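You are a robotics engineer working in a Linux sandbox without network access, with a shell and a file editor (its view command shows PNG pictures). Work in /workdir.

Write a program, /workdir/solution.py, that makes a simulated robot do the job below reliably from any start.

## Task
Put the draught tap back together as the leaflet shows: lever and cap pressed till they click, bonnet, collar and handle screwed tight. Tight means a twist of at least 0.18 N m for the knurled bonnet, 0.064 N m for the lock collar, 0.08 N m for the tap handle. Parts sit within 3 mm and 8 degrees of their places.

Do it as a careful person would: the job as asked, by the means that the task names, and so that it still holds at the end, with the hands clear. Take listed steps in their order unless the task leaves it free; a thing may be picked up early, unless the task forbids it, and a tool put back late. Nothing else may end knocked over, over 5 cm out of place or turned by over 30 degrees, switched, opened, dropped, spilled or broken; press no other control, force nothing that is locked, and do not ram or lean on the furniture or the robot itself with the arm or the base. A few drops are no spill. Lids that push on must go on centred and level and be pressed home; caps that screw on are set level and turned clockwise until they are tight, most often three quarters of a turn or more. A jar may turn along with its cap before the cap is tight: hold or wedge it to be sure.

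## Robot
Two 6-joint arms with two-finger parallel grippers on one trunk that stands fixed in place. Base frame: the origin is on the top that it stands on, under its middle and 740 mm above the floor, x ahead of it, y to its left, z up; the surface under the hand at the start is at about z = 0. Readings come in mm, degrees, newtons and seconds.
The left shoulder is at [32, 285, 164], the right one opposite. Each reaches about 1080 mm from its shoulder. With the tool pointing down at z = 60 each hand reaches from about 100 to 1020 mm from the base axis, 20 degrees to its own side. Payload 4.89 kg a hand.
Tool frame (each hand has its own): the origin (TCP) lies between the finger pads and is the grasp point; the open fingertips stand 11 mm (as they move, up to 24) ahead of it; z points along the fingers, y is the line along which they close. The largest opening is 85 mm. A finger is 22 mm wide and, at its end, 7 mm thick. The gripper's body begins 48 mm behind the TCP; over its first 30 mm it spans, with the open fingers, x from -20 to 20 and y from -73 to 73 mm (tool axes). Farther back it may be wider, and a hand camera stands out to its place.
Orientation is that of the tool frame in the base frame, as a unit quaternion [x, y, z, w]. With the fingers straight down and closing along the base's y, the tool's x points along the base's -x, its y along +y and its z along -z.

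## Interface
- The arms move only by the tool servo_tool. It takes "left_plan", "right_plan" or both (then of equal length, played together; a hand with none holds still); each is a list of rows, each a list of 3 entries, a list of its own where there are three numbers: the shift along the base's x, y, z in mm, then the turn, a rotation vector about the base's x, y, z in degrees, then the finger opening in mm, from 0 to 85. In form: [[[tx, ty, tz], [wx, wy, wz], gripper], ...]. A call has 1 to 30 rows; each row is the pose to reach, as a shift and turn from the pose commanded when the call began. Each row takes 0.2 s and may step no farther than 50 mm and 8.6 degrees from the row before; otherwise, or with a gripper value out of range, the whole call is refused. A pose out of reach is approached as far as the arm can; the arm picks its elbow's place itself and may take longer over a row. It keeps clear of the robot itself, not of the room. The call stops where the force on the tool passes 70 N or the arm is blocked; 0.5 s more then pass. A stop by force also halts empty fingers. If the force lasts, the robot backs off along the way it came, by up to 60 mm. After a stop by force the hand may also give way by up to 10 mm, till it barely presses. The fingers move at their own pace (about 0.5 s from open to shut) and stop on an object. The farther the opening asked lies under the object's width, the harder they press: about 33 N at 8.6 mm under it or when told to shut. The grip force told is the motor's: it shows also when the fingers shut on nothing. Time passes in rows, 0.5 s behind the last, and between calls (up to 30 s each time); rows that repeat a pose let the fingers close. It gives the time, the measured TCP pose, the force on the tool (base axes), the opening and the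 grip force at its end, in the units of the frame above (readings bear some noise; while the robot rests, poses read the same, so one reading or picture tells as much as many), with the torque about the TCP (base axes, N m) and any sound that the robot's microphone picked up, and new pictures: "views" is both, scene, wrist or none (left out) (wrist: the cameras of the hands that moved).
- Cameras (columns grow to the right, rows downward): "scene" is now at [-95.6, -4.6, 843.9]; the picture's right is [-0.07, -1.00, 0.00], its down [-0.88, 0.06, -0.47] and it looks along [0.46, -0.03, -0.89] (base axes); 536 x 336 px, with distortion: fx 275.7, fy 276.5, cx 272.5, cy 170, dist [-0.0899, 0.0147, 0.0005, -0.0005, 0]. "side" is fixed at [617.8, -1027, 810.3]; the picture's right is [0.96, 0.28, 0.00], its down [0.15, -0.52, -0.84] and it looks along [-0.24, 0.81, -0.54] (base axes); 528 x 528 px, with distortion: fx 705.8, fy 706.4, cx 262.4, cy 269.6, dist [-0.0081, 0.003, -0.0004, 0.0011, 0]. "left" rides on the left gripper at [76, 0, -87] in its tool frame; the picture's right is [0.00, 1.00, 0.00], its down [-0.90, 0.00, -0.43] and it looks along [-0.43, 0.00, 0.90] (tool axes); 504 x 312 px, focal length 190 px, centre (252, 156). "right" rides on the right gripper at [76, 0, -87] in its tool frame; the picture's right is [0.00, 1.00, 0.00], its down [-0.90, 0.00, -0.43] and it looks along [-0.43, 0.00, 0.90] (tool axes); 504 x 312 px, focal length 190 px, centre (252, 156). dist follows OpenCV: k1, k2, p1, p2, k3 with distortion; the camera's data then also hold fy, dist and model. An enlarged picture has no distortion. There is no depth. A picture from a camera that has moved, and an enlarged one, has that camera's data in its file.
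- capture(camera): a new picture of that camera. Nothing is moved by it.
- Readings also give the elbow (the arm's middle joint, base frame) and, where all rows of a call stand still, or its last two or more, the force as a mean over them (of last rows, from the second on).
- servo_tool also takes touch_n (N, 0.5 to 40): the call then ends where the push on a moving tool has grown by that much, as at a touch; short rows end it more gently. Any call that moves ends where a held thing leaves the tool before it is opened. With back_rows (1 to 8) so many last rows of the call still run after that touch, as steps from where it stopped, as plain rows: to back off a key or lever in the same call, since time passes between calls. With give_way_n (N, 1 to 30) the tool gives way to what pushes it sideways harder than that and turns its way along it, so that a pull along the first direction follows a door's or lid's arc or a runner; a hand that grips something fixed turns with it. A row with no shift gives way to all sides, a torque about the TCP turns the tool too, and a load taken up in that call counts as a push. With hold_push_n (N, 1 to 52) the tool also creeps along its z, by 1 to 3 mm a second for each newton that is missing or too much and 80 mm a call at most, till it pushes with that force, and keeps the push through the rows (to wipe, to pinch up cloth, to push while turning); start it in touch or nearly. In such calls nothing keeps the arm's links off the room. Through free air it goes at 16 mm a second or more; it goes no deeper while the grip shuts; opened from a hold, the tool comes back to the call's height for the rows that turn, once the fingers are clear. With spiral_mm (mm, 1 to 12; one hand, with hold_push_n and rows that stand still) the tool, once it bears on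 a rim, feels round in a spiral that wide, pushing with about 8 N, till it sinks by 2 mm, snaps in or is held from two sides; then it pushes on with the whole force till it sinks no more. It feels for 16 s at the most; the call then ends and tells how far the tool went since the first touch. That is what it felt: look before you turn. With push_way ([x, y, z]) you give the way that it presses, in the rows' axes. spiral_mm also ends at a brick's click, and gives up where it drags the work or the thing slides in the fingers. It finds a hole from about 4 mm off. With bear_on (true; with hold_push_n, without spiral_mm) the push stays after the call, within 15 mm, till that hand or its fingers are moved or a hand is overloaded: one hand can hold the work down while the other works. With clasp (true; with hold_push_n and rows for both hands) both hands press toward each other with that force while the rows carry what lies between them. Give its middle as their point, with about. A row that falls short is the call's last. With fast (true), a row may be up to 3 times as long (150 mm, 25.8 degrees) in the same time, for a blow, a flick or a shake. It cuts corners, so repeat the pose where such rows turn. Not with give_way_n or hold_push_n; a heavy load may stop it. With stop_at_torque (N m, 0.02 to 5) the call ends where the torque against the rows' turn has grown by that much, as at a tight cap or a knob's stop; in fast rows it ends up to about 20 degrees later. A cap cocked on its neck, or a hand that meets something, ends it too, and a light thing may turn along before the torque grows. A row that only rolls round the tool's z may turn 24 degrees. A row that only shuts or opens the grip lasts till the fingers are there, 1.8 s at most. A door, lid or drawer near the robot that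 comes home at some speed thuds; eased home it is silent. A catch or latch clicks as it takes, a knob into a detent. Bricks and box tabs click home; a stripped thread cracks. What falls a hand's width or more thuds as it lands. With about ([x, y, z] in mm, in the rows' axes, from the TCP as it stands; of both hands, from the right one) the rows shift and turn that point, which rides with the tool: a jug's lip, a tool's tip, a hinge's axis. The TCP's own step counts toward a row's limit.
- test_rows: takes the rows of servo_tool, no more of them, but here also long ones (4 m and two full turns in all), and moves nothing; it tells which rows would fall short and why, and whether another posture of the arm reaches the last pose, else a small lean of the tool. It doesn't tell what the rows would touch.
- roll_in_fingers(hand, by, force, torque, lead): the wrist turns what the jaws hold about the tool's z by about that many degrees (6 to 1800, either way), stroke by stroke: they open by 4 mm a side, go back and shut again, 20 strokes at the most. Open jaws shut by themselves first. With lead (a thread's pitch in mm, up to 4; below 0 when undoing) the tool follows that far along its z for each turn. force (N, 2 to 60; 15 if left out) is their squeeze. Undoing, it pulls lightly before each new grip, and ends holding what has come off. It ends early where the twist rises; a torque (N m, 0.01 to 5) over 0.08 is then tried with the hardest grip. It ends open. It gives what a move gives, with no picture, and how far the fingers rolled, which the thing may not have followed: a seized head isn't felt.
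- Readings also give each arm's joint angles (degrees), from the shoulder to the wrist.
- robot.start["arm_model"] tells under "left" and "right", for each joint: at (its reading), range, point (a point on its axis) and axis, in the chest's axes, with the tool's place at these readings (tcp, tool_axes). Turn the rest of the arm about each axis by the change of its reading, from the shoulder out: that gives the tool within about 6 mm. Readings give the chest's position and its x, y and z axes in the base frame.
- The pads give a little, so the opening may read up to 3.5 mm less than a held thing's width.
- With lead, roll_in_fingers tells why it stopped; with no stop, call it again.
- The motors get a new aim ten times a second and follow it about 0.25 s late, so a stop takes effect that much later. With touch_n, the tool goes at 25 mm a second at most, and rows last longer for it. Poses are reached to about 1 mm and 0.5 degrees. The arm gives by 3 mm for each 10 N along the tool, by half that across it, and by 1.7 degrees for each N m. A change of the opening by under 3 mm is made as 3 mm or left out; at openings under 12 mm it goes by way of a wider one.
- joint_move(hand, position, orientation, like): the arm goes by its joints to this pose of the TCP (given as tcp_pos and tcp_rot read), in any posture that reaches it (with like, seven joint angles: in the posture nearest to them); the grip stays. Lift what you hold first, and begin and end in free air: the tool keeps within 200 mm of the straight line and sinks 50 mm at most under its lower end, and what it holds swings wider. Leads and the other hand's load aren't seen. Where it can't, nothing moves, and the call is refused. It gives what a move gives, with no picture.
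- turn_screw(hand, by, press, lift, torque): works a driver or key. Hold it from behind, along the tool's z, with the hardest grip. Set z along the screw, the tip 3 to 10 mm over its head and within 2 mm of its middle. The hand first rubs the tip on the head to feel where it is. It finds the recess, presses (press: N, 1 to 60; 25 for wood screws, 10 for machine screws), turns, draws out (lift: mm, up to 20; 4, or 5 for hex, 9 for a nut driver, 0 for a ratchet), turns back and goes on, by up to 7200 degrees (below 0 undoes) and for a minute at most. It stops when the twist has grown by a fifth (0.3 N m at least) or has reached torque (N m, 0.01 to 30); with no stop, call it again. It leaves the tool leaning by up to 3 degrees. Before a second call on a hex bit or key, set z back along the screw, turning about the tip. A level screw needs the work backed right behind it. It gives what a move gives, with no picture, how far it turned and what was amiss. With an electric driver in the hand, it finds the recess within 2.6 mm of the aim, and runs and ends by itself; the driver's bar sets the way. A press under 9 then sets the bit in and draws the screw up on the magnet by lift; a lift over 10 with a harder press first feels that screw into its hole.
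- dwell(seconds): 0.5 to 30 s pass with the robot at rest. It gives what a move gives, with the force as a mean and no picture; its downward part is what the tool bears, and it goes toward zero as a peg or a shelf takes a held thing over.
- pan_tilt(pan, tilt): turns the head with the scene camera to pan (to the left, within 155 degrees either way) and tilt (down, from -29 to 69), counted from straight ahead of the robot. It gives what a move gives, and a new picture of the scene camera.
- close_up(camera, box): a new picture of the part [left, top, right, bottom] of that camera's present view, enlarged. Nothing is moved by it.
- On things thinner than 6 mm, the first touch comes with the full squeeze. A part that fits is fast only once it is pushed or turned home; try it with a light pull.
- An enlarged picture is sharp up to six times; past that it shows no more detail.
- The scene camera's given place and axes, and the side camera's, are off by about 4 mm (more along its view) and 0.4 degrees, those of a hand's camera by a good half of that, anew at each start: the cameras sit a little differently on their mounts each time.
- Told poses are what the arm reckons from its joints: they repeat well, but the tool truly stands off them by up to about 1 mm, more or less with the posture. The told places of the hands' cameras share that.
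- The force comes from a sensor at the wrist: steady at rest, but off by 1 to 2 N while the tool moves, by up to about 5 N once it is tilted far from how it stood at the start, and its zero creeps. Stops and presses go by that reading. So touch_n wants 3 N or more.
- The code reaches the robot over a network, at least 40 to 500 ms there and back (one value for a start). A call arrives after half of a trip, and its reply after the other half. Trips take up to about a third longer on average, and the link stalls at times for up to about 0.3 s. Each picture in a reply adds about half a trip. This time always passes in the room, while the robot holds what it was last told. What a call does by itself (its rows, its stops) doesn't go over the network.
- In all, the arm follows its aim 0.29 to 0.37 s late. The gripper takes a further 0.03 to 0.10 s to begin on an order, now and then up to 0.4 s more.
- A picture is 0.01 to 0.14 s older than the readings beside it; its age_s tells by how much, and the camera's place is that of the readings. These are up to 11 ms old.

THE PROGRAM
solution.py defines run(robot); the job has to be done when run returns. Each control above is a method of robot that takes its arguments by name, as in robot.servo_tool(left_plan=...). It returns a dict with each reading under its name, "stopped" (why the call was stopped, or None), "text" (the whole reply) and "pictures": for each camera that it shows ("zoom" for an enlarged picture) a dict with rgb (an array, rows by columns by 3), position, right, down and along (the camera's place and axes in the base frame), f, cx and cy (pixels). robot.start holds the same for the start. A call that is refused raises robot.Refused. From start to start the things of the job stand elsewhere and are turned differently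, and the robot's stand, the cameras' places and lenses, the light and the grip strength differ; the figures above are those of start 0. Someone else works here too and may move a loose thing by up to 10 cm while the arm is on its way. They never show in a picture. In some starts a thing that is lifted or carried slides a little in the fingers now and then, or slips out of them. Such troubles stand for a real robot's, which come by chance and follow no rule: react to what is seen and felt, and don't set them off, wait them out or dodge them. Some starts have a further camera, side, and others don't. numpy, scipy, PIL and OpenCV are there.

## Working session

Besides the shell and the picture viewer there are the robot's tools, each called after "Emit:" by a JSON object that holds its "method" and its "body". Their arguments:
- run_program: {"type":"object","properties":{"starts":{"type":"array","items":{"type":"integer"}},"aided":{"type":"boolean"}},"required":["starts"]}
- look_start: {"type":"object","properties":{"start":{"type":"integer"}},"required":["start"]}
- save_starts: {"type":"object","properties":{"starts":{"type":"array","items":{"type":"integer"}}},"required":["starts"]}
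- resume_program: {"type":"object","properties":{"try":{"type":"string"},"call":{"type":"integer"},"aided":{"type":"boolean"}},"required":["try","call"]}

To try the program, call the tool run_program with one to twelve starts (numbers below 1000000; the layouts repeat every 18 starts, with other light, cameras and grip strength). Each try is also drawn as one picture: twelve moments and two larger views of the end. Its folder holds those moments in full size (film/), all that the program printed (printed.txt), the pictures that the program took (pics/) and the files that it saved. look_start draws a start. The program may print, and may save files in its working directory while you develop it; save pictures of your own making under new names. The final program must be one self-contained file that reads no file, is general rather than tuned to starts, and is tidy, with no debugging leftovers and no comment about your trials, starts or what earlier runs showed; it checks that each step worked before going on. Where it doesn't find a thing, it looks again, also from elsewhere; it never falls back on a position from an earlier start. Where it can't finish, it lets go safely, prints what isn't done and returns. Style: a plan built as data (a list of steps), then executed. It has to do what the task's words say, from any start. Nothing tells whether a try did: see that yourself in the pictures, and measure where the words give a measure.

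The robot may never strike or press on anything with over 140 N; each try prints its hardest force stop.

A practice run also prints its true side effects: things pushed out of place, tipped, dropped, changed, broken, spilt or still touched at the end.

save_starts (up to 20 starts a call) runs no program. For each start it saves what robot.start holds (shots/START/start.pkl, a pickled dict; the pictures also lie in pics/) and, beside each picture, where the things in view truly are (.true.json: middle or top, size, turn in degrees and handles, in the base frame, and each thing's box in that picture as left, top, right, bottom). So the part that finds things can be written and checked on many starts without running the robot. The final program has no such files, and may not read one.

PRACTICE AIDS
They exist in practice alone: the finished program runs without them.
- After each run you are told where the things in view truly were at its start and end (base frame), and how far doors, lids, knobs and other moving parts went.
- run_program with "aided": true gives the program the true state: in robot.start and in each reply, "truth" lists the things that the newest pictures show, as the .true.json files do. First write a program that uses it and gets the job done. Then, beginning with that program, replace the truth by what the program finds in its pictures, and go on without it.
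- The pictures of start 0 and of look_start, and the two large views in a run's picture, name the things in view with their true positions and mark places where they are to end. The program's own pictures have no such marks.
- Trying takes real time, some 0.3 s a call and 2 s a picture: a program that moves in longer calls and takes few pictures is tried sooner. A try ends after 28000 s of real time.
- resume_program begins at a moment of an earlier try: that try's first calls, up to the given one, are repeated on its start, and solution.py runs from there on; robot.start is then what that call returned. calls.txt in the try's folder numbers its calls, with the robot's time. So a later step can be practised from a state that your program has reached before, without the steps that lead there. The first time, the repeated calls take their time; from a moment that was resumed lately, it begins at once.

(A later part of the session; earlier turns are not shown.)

```bash
cd /workdir && cat src/c_map.py src/d_things.py
```

```text
def tints(pixels, ground):
    """Which pixels have which tint, given the colour of the table."""
    r, g, b = np.moveaxis(pixels + np.float32(4), -1, 0)
    light, grey = (r + g + b) / (np.sum(ground) + 12), np.maximum(r, b) < 1.4 * np.minimum(r, b)
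    yellow = np.where(light > 1.4, np.minimum(r, g) > 1.25 * b, (r > 1.7 * b) & (g > 1.4 * b) & (r > g))
    return {'blue': (b > 1.7 * r) & (b > 1.25 * g), 'yellow': yellow, 'red': r > 1.8 * g,
            'white': grey & ~yellow & (light > 1.1), 'black': grey & (light < .65)}


@dataclass
class Blob:
    """Something small that stands out from the table."""
    spot: np.ndarray
    yaw: float
    length: float
    width: float
    cut: bool
    tints: dict

    def at(self, point):
        return np.hypot(*(point - self.spot)[:2]) < 10 + min(self.length, 50) / 2

    def solid(self):
        if self.spot[2] > 40:
            return Solid(self.spot * [1, 1, 0] + 53 * UP, (0, 0, 53), 14)
        return Solid(self.spot, ((self.length - self.width) / 2, 0, 9), self.width / 2, turn(z=self.yaw))

    def likeness(self, part):
        t = self.tints
        chrome = 1 - t['blue'] - t['yellow'] - t['red'] - 5 * max(0, t['white'] - .55, t['black'] - .6)
        off = (np.array([self.length, self.width]) - part.looks) / (.3 * np.array(part.looks) + 3)
        off = np.maximum(off, 0) if self.cut else off
        return t.get(part.tint, chrome) / (1 + off @ off) * (.5 if self.cut and self.length < .7 * part.looks[0] else 1)


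class Map:
    """Views from one eye, laid flat on the table with one cell for each mm."""
    CORNER, SIZE = np.array([-120., -620.]), (880, 1240)

    def __init__(self, views):
        self.view = views[0]
        cells = np.dstack([*np.indices(self.SIZE) + self.CORNER[:, None, None], np.zeros(self.SIZE)])
        self.rgb, self.seen = np.zeros((*self.SIZE, 3), np.uint8), np.zeros(self.SIZE, bool)
        for view in views:
            seen = view.sees(cells)
            self.rgb[seen] = view.sample(cells)[seen]
            self.seen |= seen
        r, g, b = np.log(cv2.GaussianBlur(self.rgb.astype(np.float32), (0, 0), 1.2) + 12).transpose(2, 0, 1)
        green, warm = g - (r + b) / 2, r - b
        table = self.seen & (green > .07)
        off = np.hypot((green - np.median(green[table])) / .12, (warm - np.median(warm[table])) / .4)
        self.foreign, self.ground = np.clip(2.5 * off - 1, 0, 1) * self.seen, np.median(self.rgb[table], axis=0)
        self.far = np.percentile(np.nonzero(table)[0], 99.5) + self.CORNER[0]

    def cells(self, points):
        return self.view.onto(points, 0 * UP)[..., :2] - self.CORNER

    def bare(self, point):
        """Whether the bare table shows all round a point."""
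        row, col = np.maximum(self.cells(point).astype(int), 12)
        box = np.s_[row - 12:row + 12, col - 12:col + 12]
        return self.seen[box].sum() == 24 * 24 and self.foreign[box].mean() < .05

    def cover(self, solids, shape=SIZE, offset=0, scale=1):
        """The cells that solids hide from the eye."""
        mask = np.zeros(shape, np.uint8)
        for solid in solids:
            corners = solid.corners()
            corners[:, 2] = np.minimum(corners[:, 2], self.view.eye[2] - 60)
            hull = cv2.convexHull(((self.cells(corners) + offset)[:, ::-1] * 4 / scale).astype(np.int32))
            cv2.fillConvexPoly(mask, hull, 1, shift=2)
        return mask

    def find(self, model, yaws, reach, taken):
        """Where a model's outline best parts the table from what stands on it; gives its place and yaw."""
        origin, near = np.r_[self.CORNER + np.array(self.SIZE) / 2, 0], np.inf
        for scale in (4, 2):
            foreign = cv2.resize(self.foreign, None, fx=1 / scale, fy=1 / scale, interpolation=cv2.INTER_AREA)
            spots = np.dstack(np.indices(foreign.shape)) * scale + self.CORNER + (scale - 1) / 2
            allowed = np.linalg.norm(spots - origin[:2], axis=2) < near
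            allowed &= self.cover(taken, foreign.shape, scale=scale) == 0
            n, band, tries = np.array(reach) // scale, np.ones((7, 7), np.uint8), []
            for yaw in yaws:
                solids = [solid.placed(origin, yaw) for solid in model]
                mask = self.cover(solids, tuple(2 * n + 1), n * scale - self.cells(origin), scale)
                inner, outer = mask - cv2.erode(mask, band), cv2.dilate(mask, band) - mask
                kernel = (inner / inner.sum() - outer / outer.sum()).astype(np.float32)
                score = cv2.filter2D(foreign, -1, kernel) * allowed
                tries.append((score.max(), yaw, *spots[np.unravel_index(score.argmax(), score.shape)]))
            score, yaw, *place = max(tries)
            origin, near, yaws = np.array([*place, 0.]), 25, yaw + np.arange(-5, 5.5)
        return (origin, yaw) if score > .5 else None

    def blobs(self, printed, plain):
        """The small things in view: none on the printed solids, and only coloured ones on the plain solids."""
        grow = np.ones((11, 11), np.uint8)
        blind = cv2.dilate(self.cover(printed) | ~self.seen, grow) > 0
        covered = blind | (cv2.dilate(self.cover(plain), grow) > 0)
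        colours = tints(self.rgb, self.ground)
        coloured = (colours['blue'] | colours['yellow'] | colours['red']) & ~blind
        mask = ((self.foreign > .5) & ~covered | coloured).astype(np.uint8)
        _, labels, stats, middles = cv2.connectedComponentsWithStats(cv2.morphologyEx(mask, cv2.MORPH_CLOSE, grow[:3, :3]))
        found = []
        for i, (col, row, w, h, area) in enumerate(stats):
            box = np.s_[max(0, row - 9):row + h + 9, max(0, col - 9):col + w + 9]
            own, table = labels[box] == i, (self.foreign[box] < .5) & self.seen[box]
            if i == 0 or not 50 < area < 5000 or not table.any():
                continue
            _, sides, angle = cv2.minAreaRect(np.argwhere(own).astype(np.float32))
            shares = {k: m.mean() for k, m in tints(self.rgb[box][own], np.median(self.rgb[box][table], axis=0)).items()}
            spot = self.view.onto(np.r_[middles[i][::-1] + self.CORNER, 0], UP * (64 if shares['red'] > .5 else 9))
            cut = cv2.dilate(covered[box].astype(np.uint8), grow[:3, :3])[own].any()
            if max(sides) < (200 if shares['red'] > .5 else 80):
                found.append(Blob(spot, angle + 90 * (sides[1] > sides[0]), max(sides), min(sides), cut, shares))
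        return found


# ---------------------------------------------------------------- the things

@dataclass
class Part:
    name: str
    shape: Shape
    tint: str           # '' for chrome
    looks: tuple        # length and width from afar
    width: float        # between the fingers
    bite: float         # how far from its base the fingertips take it
    rest: float         # its base over the neck's rim when it has been set on
    home: float         # the same when it is home
    tight: float = 0.   # the twist that counts as tight
    lies: float = 90.   # the slant of its axis when it lies on its side
    stands: bool = True
    sided: bool = True  # whether it shows which way up it is

    @property
    def middle(self):
        return self.shape.height / 2

    def span(self, axis):
        """Its width between the fingers, given its axis in the tool's frame."""
        return self.shape.height if abs(axis[1]) > .7 else self.width

    def lowest(self, axis):
        """The height of its lowest point over its base."""
        r, h = self.shape.p.T
        return (h * axis[2] - r * np.hypot(*axis[:2])).min()

    def resting(self, spot, lean, yaw=0.):
        """Its pose when it rests on a spot with its axis at this slant."""
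        axis = turn(z=yaw) @ turn(y=lean) @ UP
        return Pose(spot - self.middle * axis * [1, 1, 0] - self.lowest(axis) * UP, axis)

    def balls(self, pose):
        """Balls (x, y, z, radius) that stand for it."""
        heights = np.linspace(4, self.shape.height - 4, int(self.shape.height / 12) + 1)
        ring = [(self.shape.radius - 4) * turn(z=a)[0, :2] @ across(pose.axis) for a in range(0, 360, 60)]
        return np.array([[*pose.at(h) + out, 5] for h in heights for out in ring])


def washer(bore, radius):
    """A ring that looks the same either way up."""
    return Shape([(bore + .8, 0), (radius - .8, 0), (radius, .8), (radius, 8.2), (radius - .8, 9), (bore + .8, 9), (bore, 8.2),
                  (bore, .8)])


BALL_AT, BALL_RADIUS = 11.6, 7.5
BALL = [(BALL_RADIUS * np.cos(a), BALL_AT + BALL_RADIUS * np.sin(a)) for a in np.radians(np.linspace(-54, 41, 7))]
SEAT_BORE = Shape([(0, 0), (5.2, 0), (5.2, 6), (0, 6)])
NECK = Shape([(0, -22), (12, -22), (12, -.8), (11.4, 0), (10.05, 0), (9.2, -1.5), (9.2, -20), (0, -20)], faint=[1, 2])
SEAT = Part('ball seat', Shape([(6, 0), (8.7, 0), (8.7, 9), (7.5, 9), (5.2, 6), (5.2, .8)]),
            'white', (21, 19), width=17, bite=4, rest=-4, home=-20)
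LEVER = Part('ball lever', Shape([(0, 0), (3.3, 0), (4.4, 1.2), *BALL, (4.4, 16.6), (4.4, 30.2), (4.1, 37.6), (3.1, 39),
                                  (3.1, 46.5), (2.3, 48), (0, 48)]),
             '', (48, 11), width=8.6, bite=36.3, rest=-7, home=-20, lies=97, stands=False)
CUP = Part('bearing cup', washer(4.8, 8.7),
           'blue', (22, 20), width=17, bite=4.5, rest=-3, home=-3, sided=False)
BONNET = Part('bonnet', Shape([(13.2, 0), (15, 0), (15, 12), (14, 15.8), (10.5, 17.6), (5.7, 18), (5.7, 14.7), (12.4, 14.7),
                               (12.4, .8)]),
              '', (29, 28), width=30, bite=2, rest=-2.5, home=-9.4, tight=.18)
COLLAR = Part('lock collar', washer(4.7, 10),
              'yellow', (24, 22), width=20, bite=2, rest=16.8, home=10.9, tight=.064, sided=False)
HANDLE = Part('handle', Shape([(0, 0), (7.6, 0), (7.7, 12), (8.5, 35), (10.4, 60), (11.7, 80), (11.6, 87.8), (4.8, 87.8),
                               (4.8, 95), (3.8, 96), (0, 96)]),
              'red', (80, 30), width=23, bite=55, rest=27.2, home=19.5, tight=.08, lies=87.5)
CAP = Part('cap', Shape([(0, 9), (5.1, 9), (5.1, .8), (5.9, 0), (11.1, 0), (11.9, .8), (11.9, 13.6), (10.7, 15.2), (6.6, 18.2),
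                         (0, 18.7)]),
           'black', (23, 21), width=24, bite=4, rest=109.5, home=108.2)

RIM, PITCH = 119.3, 1.5
TAP = [Solid((23.5, 0, 4), (52.5, 54, 4)), Solid((49.5, 0, 55), (4, 29, 55)), Solid((10, 0, 87), (35, 15, 15)),
       Solid((-34, 0, 75), (4, 0, 22), 7), Solid((0, 0, RIM - 10), (0, 0, 10), 12)]
BOARD = [Solid((0, 0, 5), (70, 35, 5)), Solid((-35, 0, 18), (0, 0, 9), 12), Solid((35, 0, 18), (0, 0, 9), 12)]
LEAFLET = [Solid((96, 0, 133), (166, 212, 5), axes=turn(y=-54))]
MAST = [Solid((0, 0, 50), (0, 0, 50), 50), Solid((-5, 0, 120), (65, 26, 18)), Solid((-25, 0, 270), (0, 0, 150), 20, turn(y=-8))]
TRUNK = [Solid(s.middle, s.half, s.radius + 12, s.axes) for s in MAST] + [Solid((40, y, 90), (0, 0, 90), 75) for y in (420, -420)]
FIXTURES = {'leaflet': (LEAFLET, range(-44, 45, 4), (90, 240)), 'tap': (TAP, range(-40, 41, 10), (130, 130)),
            'board': (BOARD, range(0, 180, 6), (130, 130))}


class Room:
    """What is known to stand on the table."""

    def __init__(self):
        self.places, self.blobs, self.stack, self.level, self.far = {}, [], [], 0., 0.

    def fixture(self, *names):
        return [solid.placed(*self.places[name]) for name in names if name in self.places for solid in FIXTURES[name][0]]

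    def solids(self, but=None):
        """Everything that could be in the way, except the small thing at one spot; behind the table there is a wall."""
        blobs = [blob.solid() for blob in self.blobs if but is None or not blob.at(but)]
        wall = [Solid((self.far + 490, 0, 0), (500, 2000, 2000))] if self.far else []
        return MAST + self.fixture(*FIXTURES) + self.stack + blobs + wall

    def floor(self, spot):
        """The spot of the table, the board or the tap's plate that is under a point."""
        spot = spot * [1, 1, 0]
        plates = [self.fixture(name)[0] for name in ('tap', 'board') if name in self.places]
        raised = [2 * plate.half[2] for plate in plates if plate.distance(spot + UP) < 0]
        return spot + UP * (self.level + max(raised, default=0))

    def settle(self, part, pose):
        """The pose of rest that is nearest to a pose that was seen."""
        lean = next((rest for rest in (0, part.lies, 180) if abs(rest - slant(pose.axis)) < 8), slant(pose.axis))
        foot, middle = pose.base[2] + part.lowest(pose.axis), pose.at(part.middle)
        reach = np.hypot(*pose.axis[:2]) * part.middle + 4
        floors = [self.floor(middle + reach * turn(z=a)[0])[2] for a in range(0, 360, 30)]
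        floor = min(floors, key=lambda z: abs(z - foot))
        return part.resting(np.r_[middle[:2], np.clip(foot, floor - .6, floor + .6)], lean, bearing(pose.axis))

    def in_sight(self, eye, point, solids):
        line = point + np.outer(np.arange(14, np.linalg.norm(eye - point), 6), unit(eye - point))
        return min(solid.distance(line).min() for solid in solids) > 9

    def take_in(self, chart):
        """Adds the fixtures that a map shows for the first time, and renews the small things that it covers."""
        self.far = max(self.far, chart.far)
        for name, (model, yaws, reach) in FIXTURES.items():
            place = name not in self.places and chart.find(model, yaws, reach, MAST + self.fixture(*FIXTURES))
            if place:
                self.places[name] = place
        printed, plain = TRUNK + self.fixture('leaflet') + self.stack, self.fixture('tap', 'board')
        fresh = chart.blobs(printed, plain)
        self.blobs = fresh + [old for old in self.blobs
                              if not chart.bare(old.spot) and not any(new.at(old.spot) for new in fresh)]

    def note(self, part, pose):
        """Puts a part that was seen closely in the place of what was known there."""
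        middle, lying = pose.at(part.middle), abs(pose.axis[2]) < .7
        size = (part.shape.height if lying else 2 * part.shape.radius), 2 * part.shape.radius
        shares = {tint: float(tint == part.tint) for tint in ('blue', 'yellow', 'red', 'white', 'black')}
        self.blobs = [blob for blob in self.blobs if not blob.at(middle)]
        self.blobs.append(Blob(middle, bearing(pose.axis), max(size), min(size), False, shares))

    def align(self, neck):
        """Shifts all that is known so that the tap's neck is where it was measured."""
        by, self.level = (neck - self.places['tap'][0]) * [1, 1, 0], neck[2] - RIM
        self.places = {name: (origin + by, yaw) for name, (origin, yaw) in self.places.items()}
        for blob in self.blobs:
            blob.spot = blob.spot + by
```

```bash
cd /workdir && cat src/e_hand.py src/f_sight.py
```

```text
# ---------------------------------------------------------------- the hands

class Mishap(Exception):
    """A step did not come off."""


class Miss(Mishap):
    """A part could not be taken as it was seen."""


class Slip(Mishap):
    """The held part has left the fingers."""


class Lost(Mishap):
    """A part cannot be found anywhere."""


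def aim(yaw, pitch=0.):
    """The tool pointing down; a pitch over 0 leans it so that its camera rises."""
    return turn(z=yaw) @ turn(y=pitch) @ np.diag([-1., 1., -1.])


def fingertip(opening):
    """How far the fingertips stand ahead of the TCP."""
    return np.interp(opening, [17, 30, 40, 85], [24, 23.2, 22.3, 10.6])


def hand_balls(opening):
    """Balls (x, y, z, radius) that stand for the hand in its own frame; the farther back, the more they have to spare."""
    y, tip = opening / 2, fingertip(min(opening, 40))
    finger = [(x, y + 3.5, tip - z, 3.5) for x in (-7.5, 0, 7.5) for z in (3.5, 9, 16, 24, 32)]
    finger += [(x, y + 7, tip - z, 6.5) for x in (-3, 3) for z in (12, 20, 28)]
    finger += [(x, y + out, tip - z, r) for x in (-6, 6) for out, z, r in ((9, 48, 14), (21, 53, 14), (27, 72, 16))]
    finger += [(0, 52, -70, 23), (0, 22, -72, 25)]
    body = [(0, 0, -125, 46), (0, 0, -165, 48), (0, 0, -200, 55), (-42, 0, -99, 26), (80, 0, -98, 28)]
    return np.array([(x, side * y, z, r) for x, y, z, r in finger for side in (1, -1)] + body, float)


class Hand:
    FLANGE, KNUCKLE, OFFSET, UPPER, FORE = 242, 100, 134, 425, 392

    def __init__(self, robot, name, room):
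        self.robot, self.name, self.room, self.reply = robot, name, room, robot.start
        self.side = 1 if name == 'left' else -1
        self.shoulder = np.add(robot.start['arm_model'][name]['point'][0], robot.start['chest position'])
        self.pos, self.rot = self.start = self.measured()
        self.lens = robot.start['pictures'][name]
        self.camera = (self.lens['position'] - self.pos) @ self.rot
        self.opening, self.mount, self.neck = min(self.read('width'), 85), np.zeros(6), None
        self.part = self.held = None
        self.heard, self.parked = '', self.shoulder * [1, 1, 0] + [390, -20 * self.side, 400]
        self.beside = [(a * [1, -1, 1], b * [1, -1, 1], r + 25) for a, b, r in self.links(self.parked[None], aim(0)[None])[0]]

    @property
    def gap(self):
        """How far apart the fingers are."""
        return self.part.span(self.held.axis) if self.part else self.opening

    def read(self, what):
        return np.array(self.reply[f'{self.name}_{what}'], float)

    def measured(self):
        return self.read('tcp_pos'), Rot.from_quat(self.read('tcp_rot')).as_matrix()

    def heading(self, pos, rot):
        """The bearing of the arm's plane."""
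        r = pos - self.FLANGE * rot[..., 2] - self.shoulder
        aside = np.arcsin(self.OFFSET / np.maximum(np.hypot(r[..., 0], r[..., 1]), self.OFFSET))
        return np.degrees(np.arctan2(r[..., 1], r[..., 0]) + self.side * aside)

    def yaw(self, pos, rot):
        """The tool's yaw, counted the way round that the wrist can turn."""
        heading = self.heading(pos, rot)
        return heading + (bearing(rot[:, 1]) - 90 - heading + 180) % 360 - 180

    def links(self, pos, rot):
        """The arm's links (ends and radius) from its foot to its wrist at each pose, and whether it reaches that pose."""
        heading = np.radians(self.heading(pos, rot))
        out = np.c_[np.cos(heading), np.sin(heading), 0 * heading]
        left, shoulder = np.cross(UP, out), np.broadcast_to(self.shoulder, out.shape)
        link, aside = np.cross(rot[..., 2], left), self.side * self.OFFSET * left
        wrist = pos - self.FLANGE * rot[..., 2]
        knuckle = wrist - self.KNUCKLE * unit(link)
        cuff = knuckle + aside
        span, ahead = np.linalg.norm(cuff - shoulder, axis=1), unit(cuff - shoulder)
        along = (span ** 2 + self.UPPER ** 2 - self.FORE ** 2) / (2 * span)
        elbow = shoulder + ahead * along[:, None]
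        elbow += np.cross(ahead, left) * np.sqrt(np.maximum(self.UPPER ** 2 - along ** 2, 0))[:, None]
        reached = (span > 140) & (span < self.UPPER + self.FORE - 20) & (((wrist - shoulder) * out).sum(1) > 60)
        reached &= (np.linalg.norm(link, axis=1) > .5) & ((rot[..., 0] * unit(link)).sum(1) < np.cos(np.radians(12)))
        return [(shoulder * [1, 1, 0], shoulder, 95), (shoulder, shoulder - aside, 90), (shoulder - aside, elbow - aside, 69),
                (elbow, cuff, 45), (cuff, knuckle, 50), (knuckle, wrist, 50)], reached

    def clearance(self, poses, opening, solids, load=None):
        """The free room round the arm, the hand and its load at each pose; far below 0 where it is out of reach."""
        pos, rot = (np.array(a) for a in zip(*poses))
        links, reached = self.links(pos, rot)
        own = hand_balls(opening)
        arm = np.stack([a + t * (b - a) for a, b, _ in links[3:] for t in (.5, .75, 1)], 1)
        balls = np.concatenate([pos[:, None] + own[:, :3] @ rot.transpose(0, 2, 1), arm], 1)
        radii = np.r_[own[:, 3], [60, 60, 72], [72] * 6]
        room = (balls[..., 2] - radii)[:, radii > 7].min(1) + 6
        for some, near in ((np.s_[-18:], self.beside), (np.s_[-6:], links[:3]), (np.s_[-18:-9], links[:4])):
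            for a, b, radius in near:
                ray, step = balls[:, some] - a[:, None], (b - a)[:, None]
                t = np.clip((ray * step).sum(2) / (step * step).sum(2), 0, 1)
                room = np.minimum(room, (np.linalg.norm(ray - t[..., None] * step, axis=2) - radii[some]).min(1) - radius)
        if load is not None:
            balls = np.concatenate([balls, pos[:, None] + load[:, :3] @ rot.transpose(0, 2, 1)], 1)
            radii = np.r_[radii, load[:, 3]]
        for solid in solids:
            room = np.minimum(room, (solid.distance(balls) - radii).min(1))
        return np.where(reached, room, -99)

    def rows(self, poses):
        rows, last = [], np.zeros(3)
        for pos, rot in poses:
            w = Rot.from_matrix(rot @ self.rot.T).as_rotvec(degrees=True)
            last = min((w + more * unit(w) for more in (0, -360, 360)), key=lambda v: np.linalg.norm(v - last))
            rows.append([(pos - self.pos).tolist(), last.tolist(), float(self.opening)])
        return {f'{self.name}_plan': rows}

    def play(self, poses, **how):
        """Moves through poses, one to a row; tells whether the move was stopped."""
        try:
            self.reply = self.robot.servo_tool(**self.rows(poses), **how)
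        except self.robot.Refused as refusal:
            raise Mishap(f'a move was refused ({refusal})')
        self.pos, self.rot = poses[-1]
        self.heard += ''.join(line for line in self.reply['text'].splitlines() if line.startswith('heard'))
        stopped = bool(self.reply['stopped']) or 'out of reach' in self.reply['text']
        if stopped or 'hold_push_n' in how:
            self.pos, self.rot = self.measured()
        if self.part and self.read('width') < self.gap / 2:
            self.part = self.held = None
            raise Slip('it slipped out of the fingers')
        return stopped

    def steps(self, poses, stride):
        """The way through poses in rows that are short enough."""
        rows = []
        for (p0, r0), (p1, r1) in zip([(self.pos, self.rot), *poses], poses):
            w = Rot.from_matrix(r1 @ r0.T).as_rotvec(degrees=True)
            n = int(max(np.linalg.norm(p1 - p0) / stride, np.linalg.norm(w) / 8.2)) + 1
            rows += [(p0 + (p1 - p0) * t, turn(*w * t) @ r0) for t in np.arange(1, n + 1) / n]
        return rows

    def go(self, poses, stride=45, **how):
        """Follows a way and lets the arm settle at its end; tells whether it was stopped."""
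        rows = self.steps(poses, stride)
        rows += rows[-1:]
        chunks = np.array_split(np.arange(len(rows)), (len(rows) + 19) // 20)
        return any(self.play([rows[i] for i in chunk], **how) for chunk in chunks)

    def shift(self, by, stride=45, **how):
        return self.go([(self.pos + by, self.rot)], stride, **how)

    def fingers(self, opening):
        self.opening = opening
        self.play([(self.pos, self.rot)])

    def arc(self, pos, rot, height):
        """Poses from over the tool to over a goal, swinging round the arm's base at one height."""
        ends = [(self.pos, self.rot), (pos, rot)]
        polar = np.array([(np.hypot(*(p - self.shoulder)[:2]), bearing(p - self.shoulder), self.yaw(p, r)) for p, r in ends])
        first, last = (turn(z=-yaw) @ r for (_, r), yaw in zip(ends, polar[:, 2]))
        lean = Rot.from_matrix(last @ first.T).as_rotvec(degrees=True)
        n = int(max(np.hypot(*(pos - self.pos)[:2]) / 38, (abs(polar[1, 2] - polar[0, 2]) + np.linalg.norm(lean)) / 8)) + 1
        poses = []
        for t in np.linspace(0, 1, n + 1):
            far, swing, yaw = polar[0] + t * (polar[1] - polar[0])
            poses.append((self.shoulder * [1, 1, 0] + turn(z=swing) @ [far, 0, height], turn(z=yaw) @ turn(*lean * t) @ first))
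        return poses

    def route(self, pos, rot, then=()):
        """The lowest clear way to a pose, straight up, across and straight down; None if there is none."""
        load = self.part.balls(self.held) if self.part else None
        solids, refusals = self.room.solids(), 0
        for height in np.arange(max(self.pos[2], pos[2]), 460, 25):
            arc = self.arc(pos, rot, height)
            room = self.clearance(arc, self.gap, solids, load)
            if room.min() > max(3, min(14, room[0] - 2, room[-1] - 2)):
                check = [*arc[:-1:len(arc) // 12 + 1], arc[-1], (pos, rot), *then]
                if 'fall short' not in self.robot.test_rows(**self.rows(check))['text']:
                    return [*arc, (pos, rot)]
                refusals += 1
                if refusals == 2:
                    return None
        return None

    def follow(self, route):
        for poses in (route, route[-1:]):
            if self.go(poses):
                break
            off = self.read('tcp_pos') - self.pos
            if np.linalg.norm(off) < 1.5:
                self.pos = self.pos + .3 * off
                return
            self.pos, self.rot = self.measured()
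        raise Mishap(f'the {self.name} arm was held up on its way')

    def park(self):
        goal = self.parked, aim(0)
        if np.linalg.norm(self.pos - self.parked) > 20:
            self.follow(self.route(*goal) or [*self.arc(*goal, 420), goal])

    def look(self, point, half):
        """An enlarged picture of what is within half of a point."""
        whole = View(self.lens, self.mount)
        point = self.start[0] + self.start[1] @ ((point - self.pos) @ self.rot)
        right, down = whole.axes[:, 0], unit(np.cross(point - whole.eye, whole.axes[:, 0]))
        uv = whole.project(point + half * np.array([right, -right, down, -down]))
        size = np.array(whole.rgb.shape[1::-1])
        span = size * np.clip((np.ptp(uv, axis=0) / size).max(), 1 / 6, 1)
        corner = np.clip((uv.min(0) + uv.max(0) - span) / 2, 0, size - span)
        box = [int(v) for v in np.round([*corner, *corner + span])]
        return View(self.robot.close_up(camera=self.name, box=box)['pictures']['zoom'], self.mount)


# ---------------------------------------------------------------- telling how a part lies

def tinted(view, part, pose):
    """Whether the picture has the part's tint where the pose puts it; where its face glares, its rim still shows it."""
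    ring = part.width / 2 * CIRCLE @ across(pose.axis)
    rings = np.array([pose.at(h * part.shape.height) + out * ring for h, out in ((.6, .8), (.7, .96), (.9, .8))])
    shares = {k: m.mean() for k, m in tints(view.sample(rings), np.median(view.rgb, axis=(0, 1))).items()}
    colour = max(shares['blue'], shares['yellow'], shares['red'])
    plain = {'': colour < .3, 'black': colour + shares['white'] < .35, 'white': shares['white'] > .25 and colour < .12}
    return plain[part.tint] if part.tint in plain else shares[part.tint] > .12


def nearby(part, pose, yaws, leans):
    """The pose of a lying part, turned and tipped a little about its middle."""
    if abs(pose.axis[2]) > .7:
        axis = UP * np.sign(pose.axis[2])
        return [Pose(pose.at(part.middle) - part.middle * axis, axis)]
    axes = [turn(z=bearing(pose.axis) + yaw) @ turn(y=slant(pose.axis) + lean) @ UP for yaw, lean in product(yaws, leans)]
    return [Pose(pose.at(part.middle) - part.middle * axis, axis) for axis in axes]


def pick_out(view, part, spot, reach):
    """The likeliest pose of a part that rests within reach of a spot, or None."""
    on_end = [part.resting(spot, lean) for lean in (0, 180)]
    lying = [part.resting(spot, part.lies, yaw) for yaw in range(0, 360, 6)]
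    fits = []
    for poses in (on_end, lying) if part.stands else (lying,):
        for rough in match(view, part.shape, poses, reach, .7, bold=1)[:3]:
            close = match(view, part.shape, nearby(part, rough, (-4, -2, 0, 2, 4), (0, 16, -16)), 3, .25)[0]
            fit = refine([view], part.shape, close, (2, 2, 4, 1, 1, 3))
            if match(view, part.shape, [close], 0, .25, bold=2)[0].score > .85 and tinted(view, part, fit):
                fits.append(Pose(fit.base, fit.axis, (fit.score + close.score) / 2))
        if any(fit.score > GOOD for fit in fits):
            break

    def merit(fit):
        return fit.score + part.stands * (.03 * fit.axis[2] - .015 * abs(fit.base[2] + part.lowest(fit.axis) - spot[2]))

    return max(fits, default=None, key=merit)


def pin_down(first, second, part, pose, room):
    """The pose seen in one view, made exact by a second one, which also tells which end is up; None if that doesn't show it there."""
    poses = nearby(part, pose, (0,), range(-24, 25, 4))
    if part.sided and abs(pose.axis[2]) > .7 and slant(unit(second.eye - pose.base)) > 20:
        poses.append(poses[0].flipped(part.shape.height))
    seen = max(match(second, part.shape, poses, 9, .25), key=lambda fit: fit.score + .025 * fit.axis[2])
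    middle = meeting([first.eye, second.eye], [pose.at(part.middle), seen.at(part.middle)])
    tilt = 3 if abs(pose.axis[2]) < .7 else .3
    fit = refine([first, second], part.shape, Pose(middle - part.middle * seen.axis, seen.axis), (2, 2, 2, tilt, tilt, 3))
    fit = match(second, part.shape, [room.settle(part, fit)], 4, .15)[0]
    fit = refine([second], part.shape, fit, (1, 1, .05, .02, .02, 2))
    return fit if fit.score > FAIR else None


def in_fingers(view, part, pose, rot):
    """The pose of a held part, which may have slid or turned between the pads."""
    middle, side = pose.at(part.middle), np.cross(rot[:, 1], pose.axis)
    if part.stands:
        view.veils = [Solid(middle + y * rot[:, 1] * (part.width / 2 + 4), (40, 4.9, 60), axes=rot) for y in (1, -1)]

    def best(angles):
        axes = [turn(*rot[:, 1] * a) @ pose.axis for a in angles]
        seen = match(view, part.shape, [Pose(middle - part.middle * axis, axis) for axis in axes], 12, .2)[0]
        middles = [view.onto(seen.at(part.middle), middle, normal) for normal in (side, unit(view.eye - middle), rot[:, 2])]
        fits = [refine([view], part.shape, Pose(m - part.middle * seen.axis, seen.axis), (1, .3, 1, .3, 1, .3), rot)
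                for m in middles]
        return max(fits, key=lambda fit: fit.score + .03 * (fit is fits[0]))

    fit, turned = best([0]), best(range(-48, 49, 4))
    if turned.score > fit.score + .07:
        fit = turned
    if abs((fit.at(part.middle) - middle) @ side) < 1.6 and fit.axis @ pose.axis > np.cos(np.radians(4)):
        slid = (view.onto(fit.at(part.middle), middle, side) - middle) @ pose.axis
        return Pose(pose.at(slid), pose.axis, fit.score)
    return fit
```

```bash
cd /workdir && sed -n 1,290p src/g_job.py
```

```text
# ---------------------------------------------------------------- the job

@dataclass
class Option:
    """A pose that a hand might go to."""
    cost: float
    hand: Hand
    pos: np.ndarray
    rot: np.ndarray
    gap: float


def lean_in_hand(axis):
    """The pitch of the tool at which a part with this axis in the tool's frame is upright."""
    return np.degrees(np.arctan2(axis[0], -axis[2]))


def handlings(part, axis):
    """How often a part that is held with this axis must be put down before it can be fitted."""
    lean = 90 if abs(axis[1]) > .7 else abs(lean_in_hand(axis))
    return int(lean > 50) if not part.stands else int(np.searchsorted([8, 55, 140], lean))


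def grips(part, pose, hands):
    """The ways to take a part, the pads a little above what it rests on."""
    foot, ways = pose.base[2] + part.lowest(pose.axis), []

    def astride(yaws, pitches, high, asides=(0,)):
        for yaw, pitch, aside in product(yaws, pitches, asides):
            point = pose.at(part.middle) * [1, 1, 0] + UP * (foot + (high if pitch == 0 or high > 9 else 1.2))
            ways.append((yaw, pitch, point + (6 * np.sign(pitch) - pitch / 13 + aside) * turn(z=yaw)[:, 0], 5 * abs(aside)))

    if abs(pose.axis[2]) > .7:
        astride(range(0, 360, 15), (0,), part.bite, (0, 4, -4, 7, -7))
        astride(range(0, 360, 15), (15, -15, 30, -30) if pose.axis[2] > 0 else (45, -45), part.bite)
    else:
        along, pitches = bearing(pose.axis) + np.array([0, 180]), (0, 15, -15, 30, -30, 45, 52) + (-45,) * part.stands
        for yaw, pitch, spare in product(along, pitches, (0, 4, 8, 11) if part.middle > 20 else (0,)):
            point = pose.at(spare + (max(part.bite, 11.5) if abs(pitch) >= 45 else max(part.middle, part.bite - 6)))
            ways.append((yaw, pitch, np.r_[point[:2], max(foot + 1.2, point[2] - part.width / 2)], 5 * spare))
        if not part.stands:
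            astride(along + 90, (0,), 1.2, (0, 3, -3, 6, -6))
            astride(along + 90, (15, -15), 1.2)
        elif part.middle < 20:
            astride(along + 90, (0, 15, -15, 30, -30), 11)
    options = []
    for yaw, pitch, point, extra in ways:
        rot = aim(yaw, pitch)
        span = part.span(pose.axis @ rot)
        cost = 1000 * handlings(part, pose.axis @ rot) + abs(pitch) + extra + span
        pos = point - rot @ [-11 * np.sign(pitch), 0, fingertip(span)]
        x, _, z = (pose.at(BALL_AT) - pos) @ rot
        if part.stands or span > 2 * BALL_RADIUS or np.hypot(max(abs(x) - 11, 0), max(z - fingertip(span), 0)) > BALL_RADIUS:
            options += [Option(cost + 20 * (9 - play), hand, pos, rot, span + play) for hand in hands for play in (9, 4)]
    return options


class Job:
    def __init__(self, robot):
        self.robot, self.room = robot, Room()
        self.hands = {name: Hand(robot, name, self.room) for name in ('left', 'right')}
        self.hand, self.top, self.left_at, self.left_way = self.hands['right'], 0., None, 0 * UP

    # ---- getting about

    def rank(self, options, but=None):
        """The options that a hand can come straight down to, cheapest first."""
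        solids, ranked = self.room.solids(but), []
        for hand, gap in dict.fromkeys((option.hand, option.gap) for option in options):
            own = [option for option in options if option.hand is hand and option.gap == gap]
            load = hand.part.balls(hand.held) if hand.part else None
            column = [(option.pos + UP * up, option.rot) for option in own for up in (0, 12, 30, 55, 90, 130)]
            for option, room in zip(own, hand.clearance(column, gap, solids, load).reshape(len(own), -1).min(1)):
                swing = abs(hand.yaw(option.pos, option.rot) - hand.yaw(hand.pos, hand.rot))
                effort = swing / 20 + 10 * (hand is not self.hand) + np.linalg.norm(option.pos - hand.shoulder) / 10
                if room > .3:
                    ranked.append((option.cost + effort + 8 * max(0, 12 - room), option))
        return [option for _, option in sorted(ranked, key=lambda pair: pair[0])]

    def go_to(self, options, over=0., but=None, suits=lambda option: True):
        """Brings a hand to, or over, the best option that it has a way to; None if there is none."""
        refused = []
        for option in self.rank(options, but):
            hand = option.hand
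            if refused.count(hand) >= 12 or not suits(option):
                continue
            if hand is not self.hand:
                self.hand.park()
                self.hand = hand
            if not hand.part:
                hand.opening = option.gap
            route = hand.route(option.pos + UP * over, option.rot, [(option.pos, option.rot)])
            if route:
                hand.follow(route)
                return option
            refused.append(hand)
        return None

    def look_down(self, point, half, hands=None):
        """A hand camera's picture, from nearly straight above, of what is within half of a point."""
        solids, options = self.room.solids(point), []
        for hand, yaw, rise in product(hands or self.hands.values(), range(0, 360, 20), (0, 45, 90, 150)):
            height, rot = np.clip(3.2 * half, 170, 380) + rise, aim(yaw)
            eye = point + UP * height + rot[:, 0] * max(.08 * height, half - .22 * height)
            hidden = not self.room.in_sight(eye, point, solids)
            options.append(Option(rise / 3 + 100 * hidden, hand, eye - rot @ hand.camera, rot, 30))
        with suppress(Mishap):
            option = self.go_to(options)
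            return option and option.hand.look(point, half)

    # ---- getting to know the table

    def survey(self, pan=0):
        """Maps the table with the head's camera."""
        self.clear_off()
        whole = View(self.robot.pan_tilt(pan=pan, tilt=69)['pictures']['scene'])
        uv = whole.project([(x, y, 0) for x in (-90, 740) for y in (-600, 600)]).clip(0, whole.rgb.shape[1::-1])
        low, span = uv.min(0), np.ptp(uv, axis=0)
        boxes = [np.r_[low + span * corner, low + span * np.add(corner, .53)] for corner in product((0, .47), repeat=2)]
        tiles = [self.robot.close_up(camera='scene', box=[int(v) for v in box])['pictures']['zoom'] for box in boxes]
        self.room.take_in(Map([View(tile) for tile in tiles]))

    def scan(self, spot):
        """Maps a piece of the table with a hand's camera."""
        view = self.look_down(spot * [1, 1, 0], 150)
        if view:
            self.room.take_in(Map([view]))

    def find_tap(self):
        for pan in (0, 25, -25):
            self.survey(pan)
            if len(self.room.places) == len(FIXTURES):
                break
        if 'tap' not in self.room.places:
            raise Mishap('the tap is nowhere to be seen')

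    def measure_neck(self, name):
        """Finds the tap's neck as one hand reckons it, and how that hand's camera sits on its mount."""
        hand, neck = self.hands[name], self.room.places['tap'][0] + UP * RIM

        def sight(view, reach):
            poses = [Pose(neck + unit(view.eye - neck) * d, UP) for d in range(-8, 9, 4)]
            return refine([view], NECK, match(view, NECK, poses, reach, .2)[0], (3, 3, 3, .1, .1, .1))

        def solve(views, fits, leeway):
            def miss(x):
                errors = [(View(view.pic, x[:6]).project(neck + x[6:]) - view.project(fit.base)) / view.f * 150
                          for view, fit in zip(views, fits) if fit.score > FAIR]
                return np.r_[np.ravel(errors) / .1, x / [3, 3, 5, .4, .4, .4, 20, 20, leeway]]
            x = least_squares(miss, np.zeros(9), loss='soft_l1').x
            return x[:6], neck + x[6:]

        views = [self.look_down(neck, 42, [hand])]
        fits = [sight(views[0], 28)] if views[0] else []
        if not fits or fits[0].score < FAIR:
            raise Mishap(f"the {name} hand's camera does not show the tap's neck")
        neck = views[0].onto(fits[0].base, neck)
        for yaw, height in ((-140, 130), (-140, 40), (-45, 40), (45, 40), (140, 40)):
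            hand.opening, pos = 40, neck + UP * height
            hand.follow(self.way(pos, aim(hand.heading(pos, aim(0)) + yaw)))
            views.append(hand.look(neck, 24))
            fits.append(sight(views[-1], 9))
        hand.mount, neck = solve(views, fits, 1)

        hand.opening = 0
        hand.go([(neck + UP * (fingertip(0) + 7) + 7 * hand.rot[:, 0], hand.rot)], 4)
        if hand.shift(-12 * UP, .8, touch_n=4):
            neck[2] = hand.pos[2] - fingertip(0)
        hand.shift(20 * UP)
        views = [View(view.pic, hand.mount) for view in views]
        fits = [refine([view], NECK, Pose(neck, UP), (1, 1, 1, .1, .1, .1)) for view in views]
        hand.mount, hand.neck = solve(views, fits, .1)
        if sum(fit.score > FAIR for fit in fits) < 4:
            raise Mishap(f"the {name} hand's pictures of the neck do not agree")
        self.room.align(hand.neck)

    def way(self, pos, rot):
        route = self.hand.route(pos, rot)
        if not route:
            raise Mishap(f'the {self.hand.name} arm has no clear way')
        return route

    # ---- fetching a part

    def spots(self, part):
        """Spots where a part may be, and how far from them; looks about as it runs out of them."""
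        tap, yaw = self.room.places['tap']
        areas = [tap + turn(z=yaw) @ [110, 0, 0], None, *(np.array([x, y, 0.]) for x, y in SEARCHED), None]
        plates = [self.room.fixture(name)[0].middle for name in ('board', 'tap') if name in self.room.places]
        tried = []
        if self.left_at is not None:
            tried.append(self.left_at)
            areas.insert(0, self.left_at)
            yield self.left_at, 28
        while True:
            fresh = [blob for blob in self.room.blobs if all(np.linalg.norm(blob.spot - spot) > 12 for spot in tried)]
            blob = max(fresh, key=lambda b: b.likeness(part), default=None)
            if blob and (blob.likeness(part) > .2 or not areas):
                tried.append(blob.spot)
                areas[:0] = [blob.spot] * bool(areas)
                yield blob.spot, 28
            elif plates and len(areas) <= len(SEARCHED) + len(plates) + 1:
                yield plates.pop(0), 62
            elif not areas:
                return
            elif areas[0] is None:
                areas.pop(0)
                self.survey()
            else:
                self.scan(areas.pop(0))

    def fetch(self, part):
        """Finds a part and lifts it; where that fails it looks again, and after a few times elsewhere."""
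        for spot, reach in self.spots(part):
            shunned = []
            for _ in range(4):
                floor = self.room.floor(spot)
                view = self.look_down(floor + UP * max(spot[2], 9), reach + max(part.middle, 15))
                if not view:
                    break
                view.hide(self.room.fixture('tap')[1:] + self.room.stack)
                pose = pick_out(view, part, floor, reach)
                if not pose:
                    break
                if pose.axis @ self.left_way < -.5 and (not part.sided or part is SEAT and abs(pose.axis[2]) < .7):
                    pose = pose.flipped(part.shape.height)
                spot, reach = pose.at(part.middle), 28
                self.room.note(part, pose)
                try:
                    return self.take(part, view, pose, shunned)
                except Miss as miss:
                    print(f'{part.name}: {miss}; looking again')
        raise Lost(f'the {part.name} cannot be found within reach')

    def take(self, part, first, pose, shunned):
        """Lifts a part that was seen in a first view; the grip that is tried is added to those shunned."""
        middle = pose.at(part.middle)
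        floor = max(self.room.floor(point)[2] for point in (middle, pose.at(part.bite)))
        rough = part.resting(np.r_[middle[:2], floor], slant(pose.axis), bearing(pose.axis))
        options, solids = grips(part, rough, self.hands.values()), self.room.solids(middle)
        over = (part.shape.height - part.bite if pose.axis[2] > .7 else 2 * part.shape.radius) + 12
        for option in options:
            eye = option.pos + UP * over + option.rot @ option.hand.camera
            option.cost += 60 * (not self.room.in_sight(eye, middle, solids))
            option.cost += 150 * sum(option.rot[:, 0] @ rot[:, 0] > .8 for rot in shunned)
        option = self.go_to(options, over, middle)
        if not option:
            raise Miss(f'no hand can get at the {part.name}')
        hand = option.hand
        shunned.append(option.rot)
        exact = pin_down(first, hand.look(middle, 8 + max(part.middle, 14)), part, pose, self.room)
        if not exact:
            raise Miss(f'the {part.name} is no longer as it was seen')
        if exact.axis @ pose.axis < 0 and len(shunned) < 8:
            return self.take(part, first, exact, shunned)
        goal = option.pos + exact.at(part.middle) - rough.at(part.middle)
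        option = min(grips(part, exact, [hand]), key=lambda o: np.linalg.norm(o.pos - goal) + 50 * np.linalg.norm(o.rot - option.rot))
        hand.go([(option.pos + UP * (over - 4), option.rot)])
        if hand.go([(option.pos, option.rot)], 3, touch_n=5) and hand.pos[2] > option.pos[2] + 1.5:
            hand.shift(over * UP)
            raise Miss(f'the fingers met something on their way down to the {part.name}')
        hand.fingers(0)
        held, width = exact.into(*hand.measured()), hand.read('width')
        if not -3.6 < width - part.span(held.axis) < 2.5:
            hand.fingers(option.gap)
            hand.shift(over * UP)
            raise Miss(f'the fingers closed to {width:.0f} mm, not on the {part.name}')
        axis = held.axis if abs(held.axis[1]) > .7 else unit(held.axis * [1, 0, 1])
        hand.part, hand.held = part, Pose(held.at(part.middle) * [1, 0, 1] - part.middle * axis, axis)
        self.room.blobs = [blob for blob in self.room.blobs if not blob.at(middle)]
        hand.shift(25 * UP, 8)

    def check_hold(self):
        """Looks at how the held part now sits in the fingers; tells whether it has left its axis."""
        hand, part = self.hand, self.hand.part
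        pos, rot = hand.measured()
        pose = hand.held.out_of(pos, rot)
        fit = in_fingers(hand.look(pose.at(part.middle), 6 + max(part.middle, 14)), part, pose, rot)
        if fit.score < FAIR:
            return False
        hand.held = fit.into(pos, rot)
        return fit.axis is not pose.axis

    def put_down(self):
        """Puts the held part on a free spot of the table, such that it can be taken in a better way."""
        hand, part, held = self.hand, self.hand.part, self.hand.held
        lean, solids = lean_in_hand(held.axis), self.room.solids()
        pitches = [(lean + s + 180) % 360 - 180 for s in (0, part.lies, -part.lies, 180)[not part.stands:]]
        pitch = next((np.clip(p, -45, 52) for p in pitches if abs(p) < 62 and abs(held.axis[1]) < .7), 0)
        spots = np.array([(x, y, 0.) for x in range(140, 520, 40) for y in range(-320, 321, 40)
```

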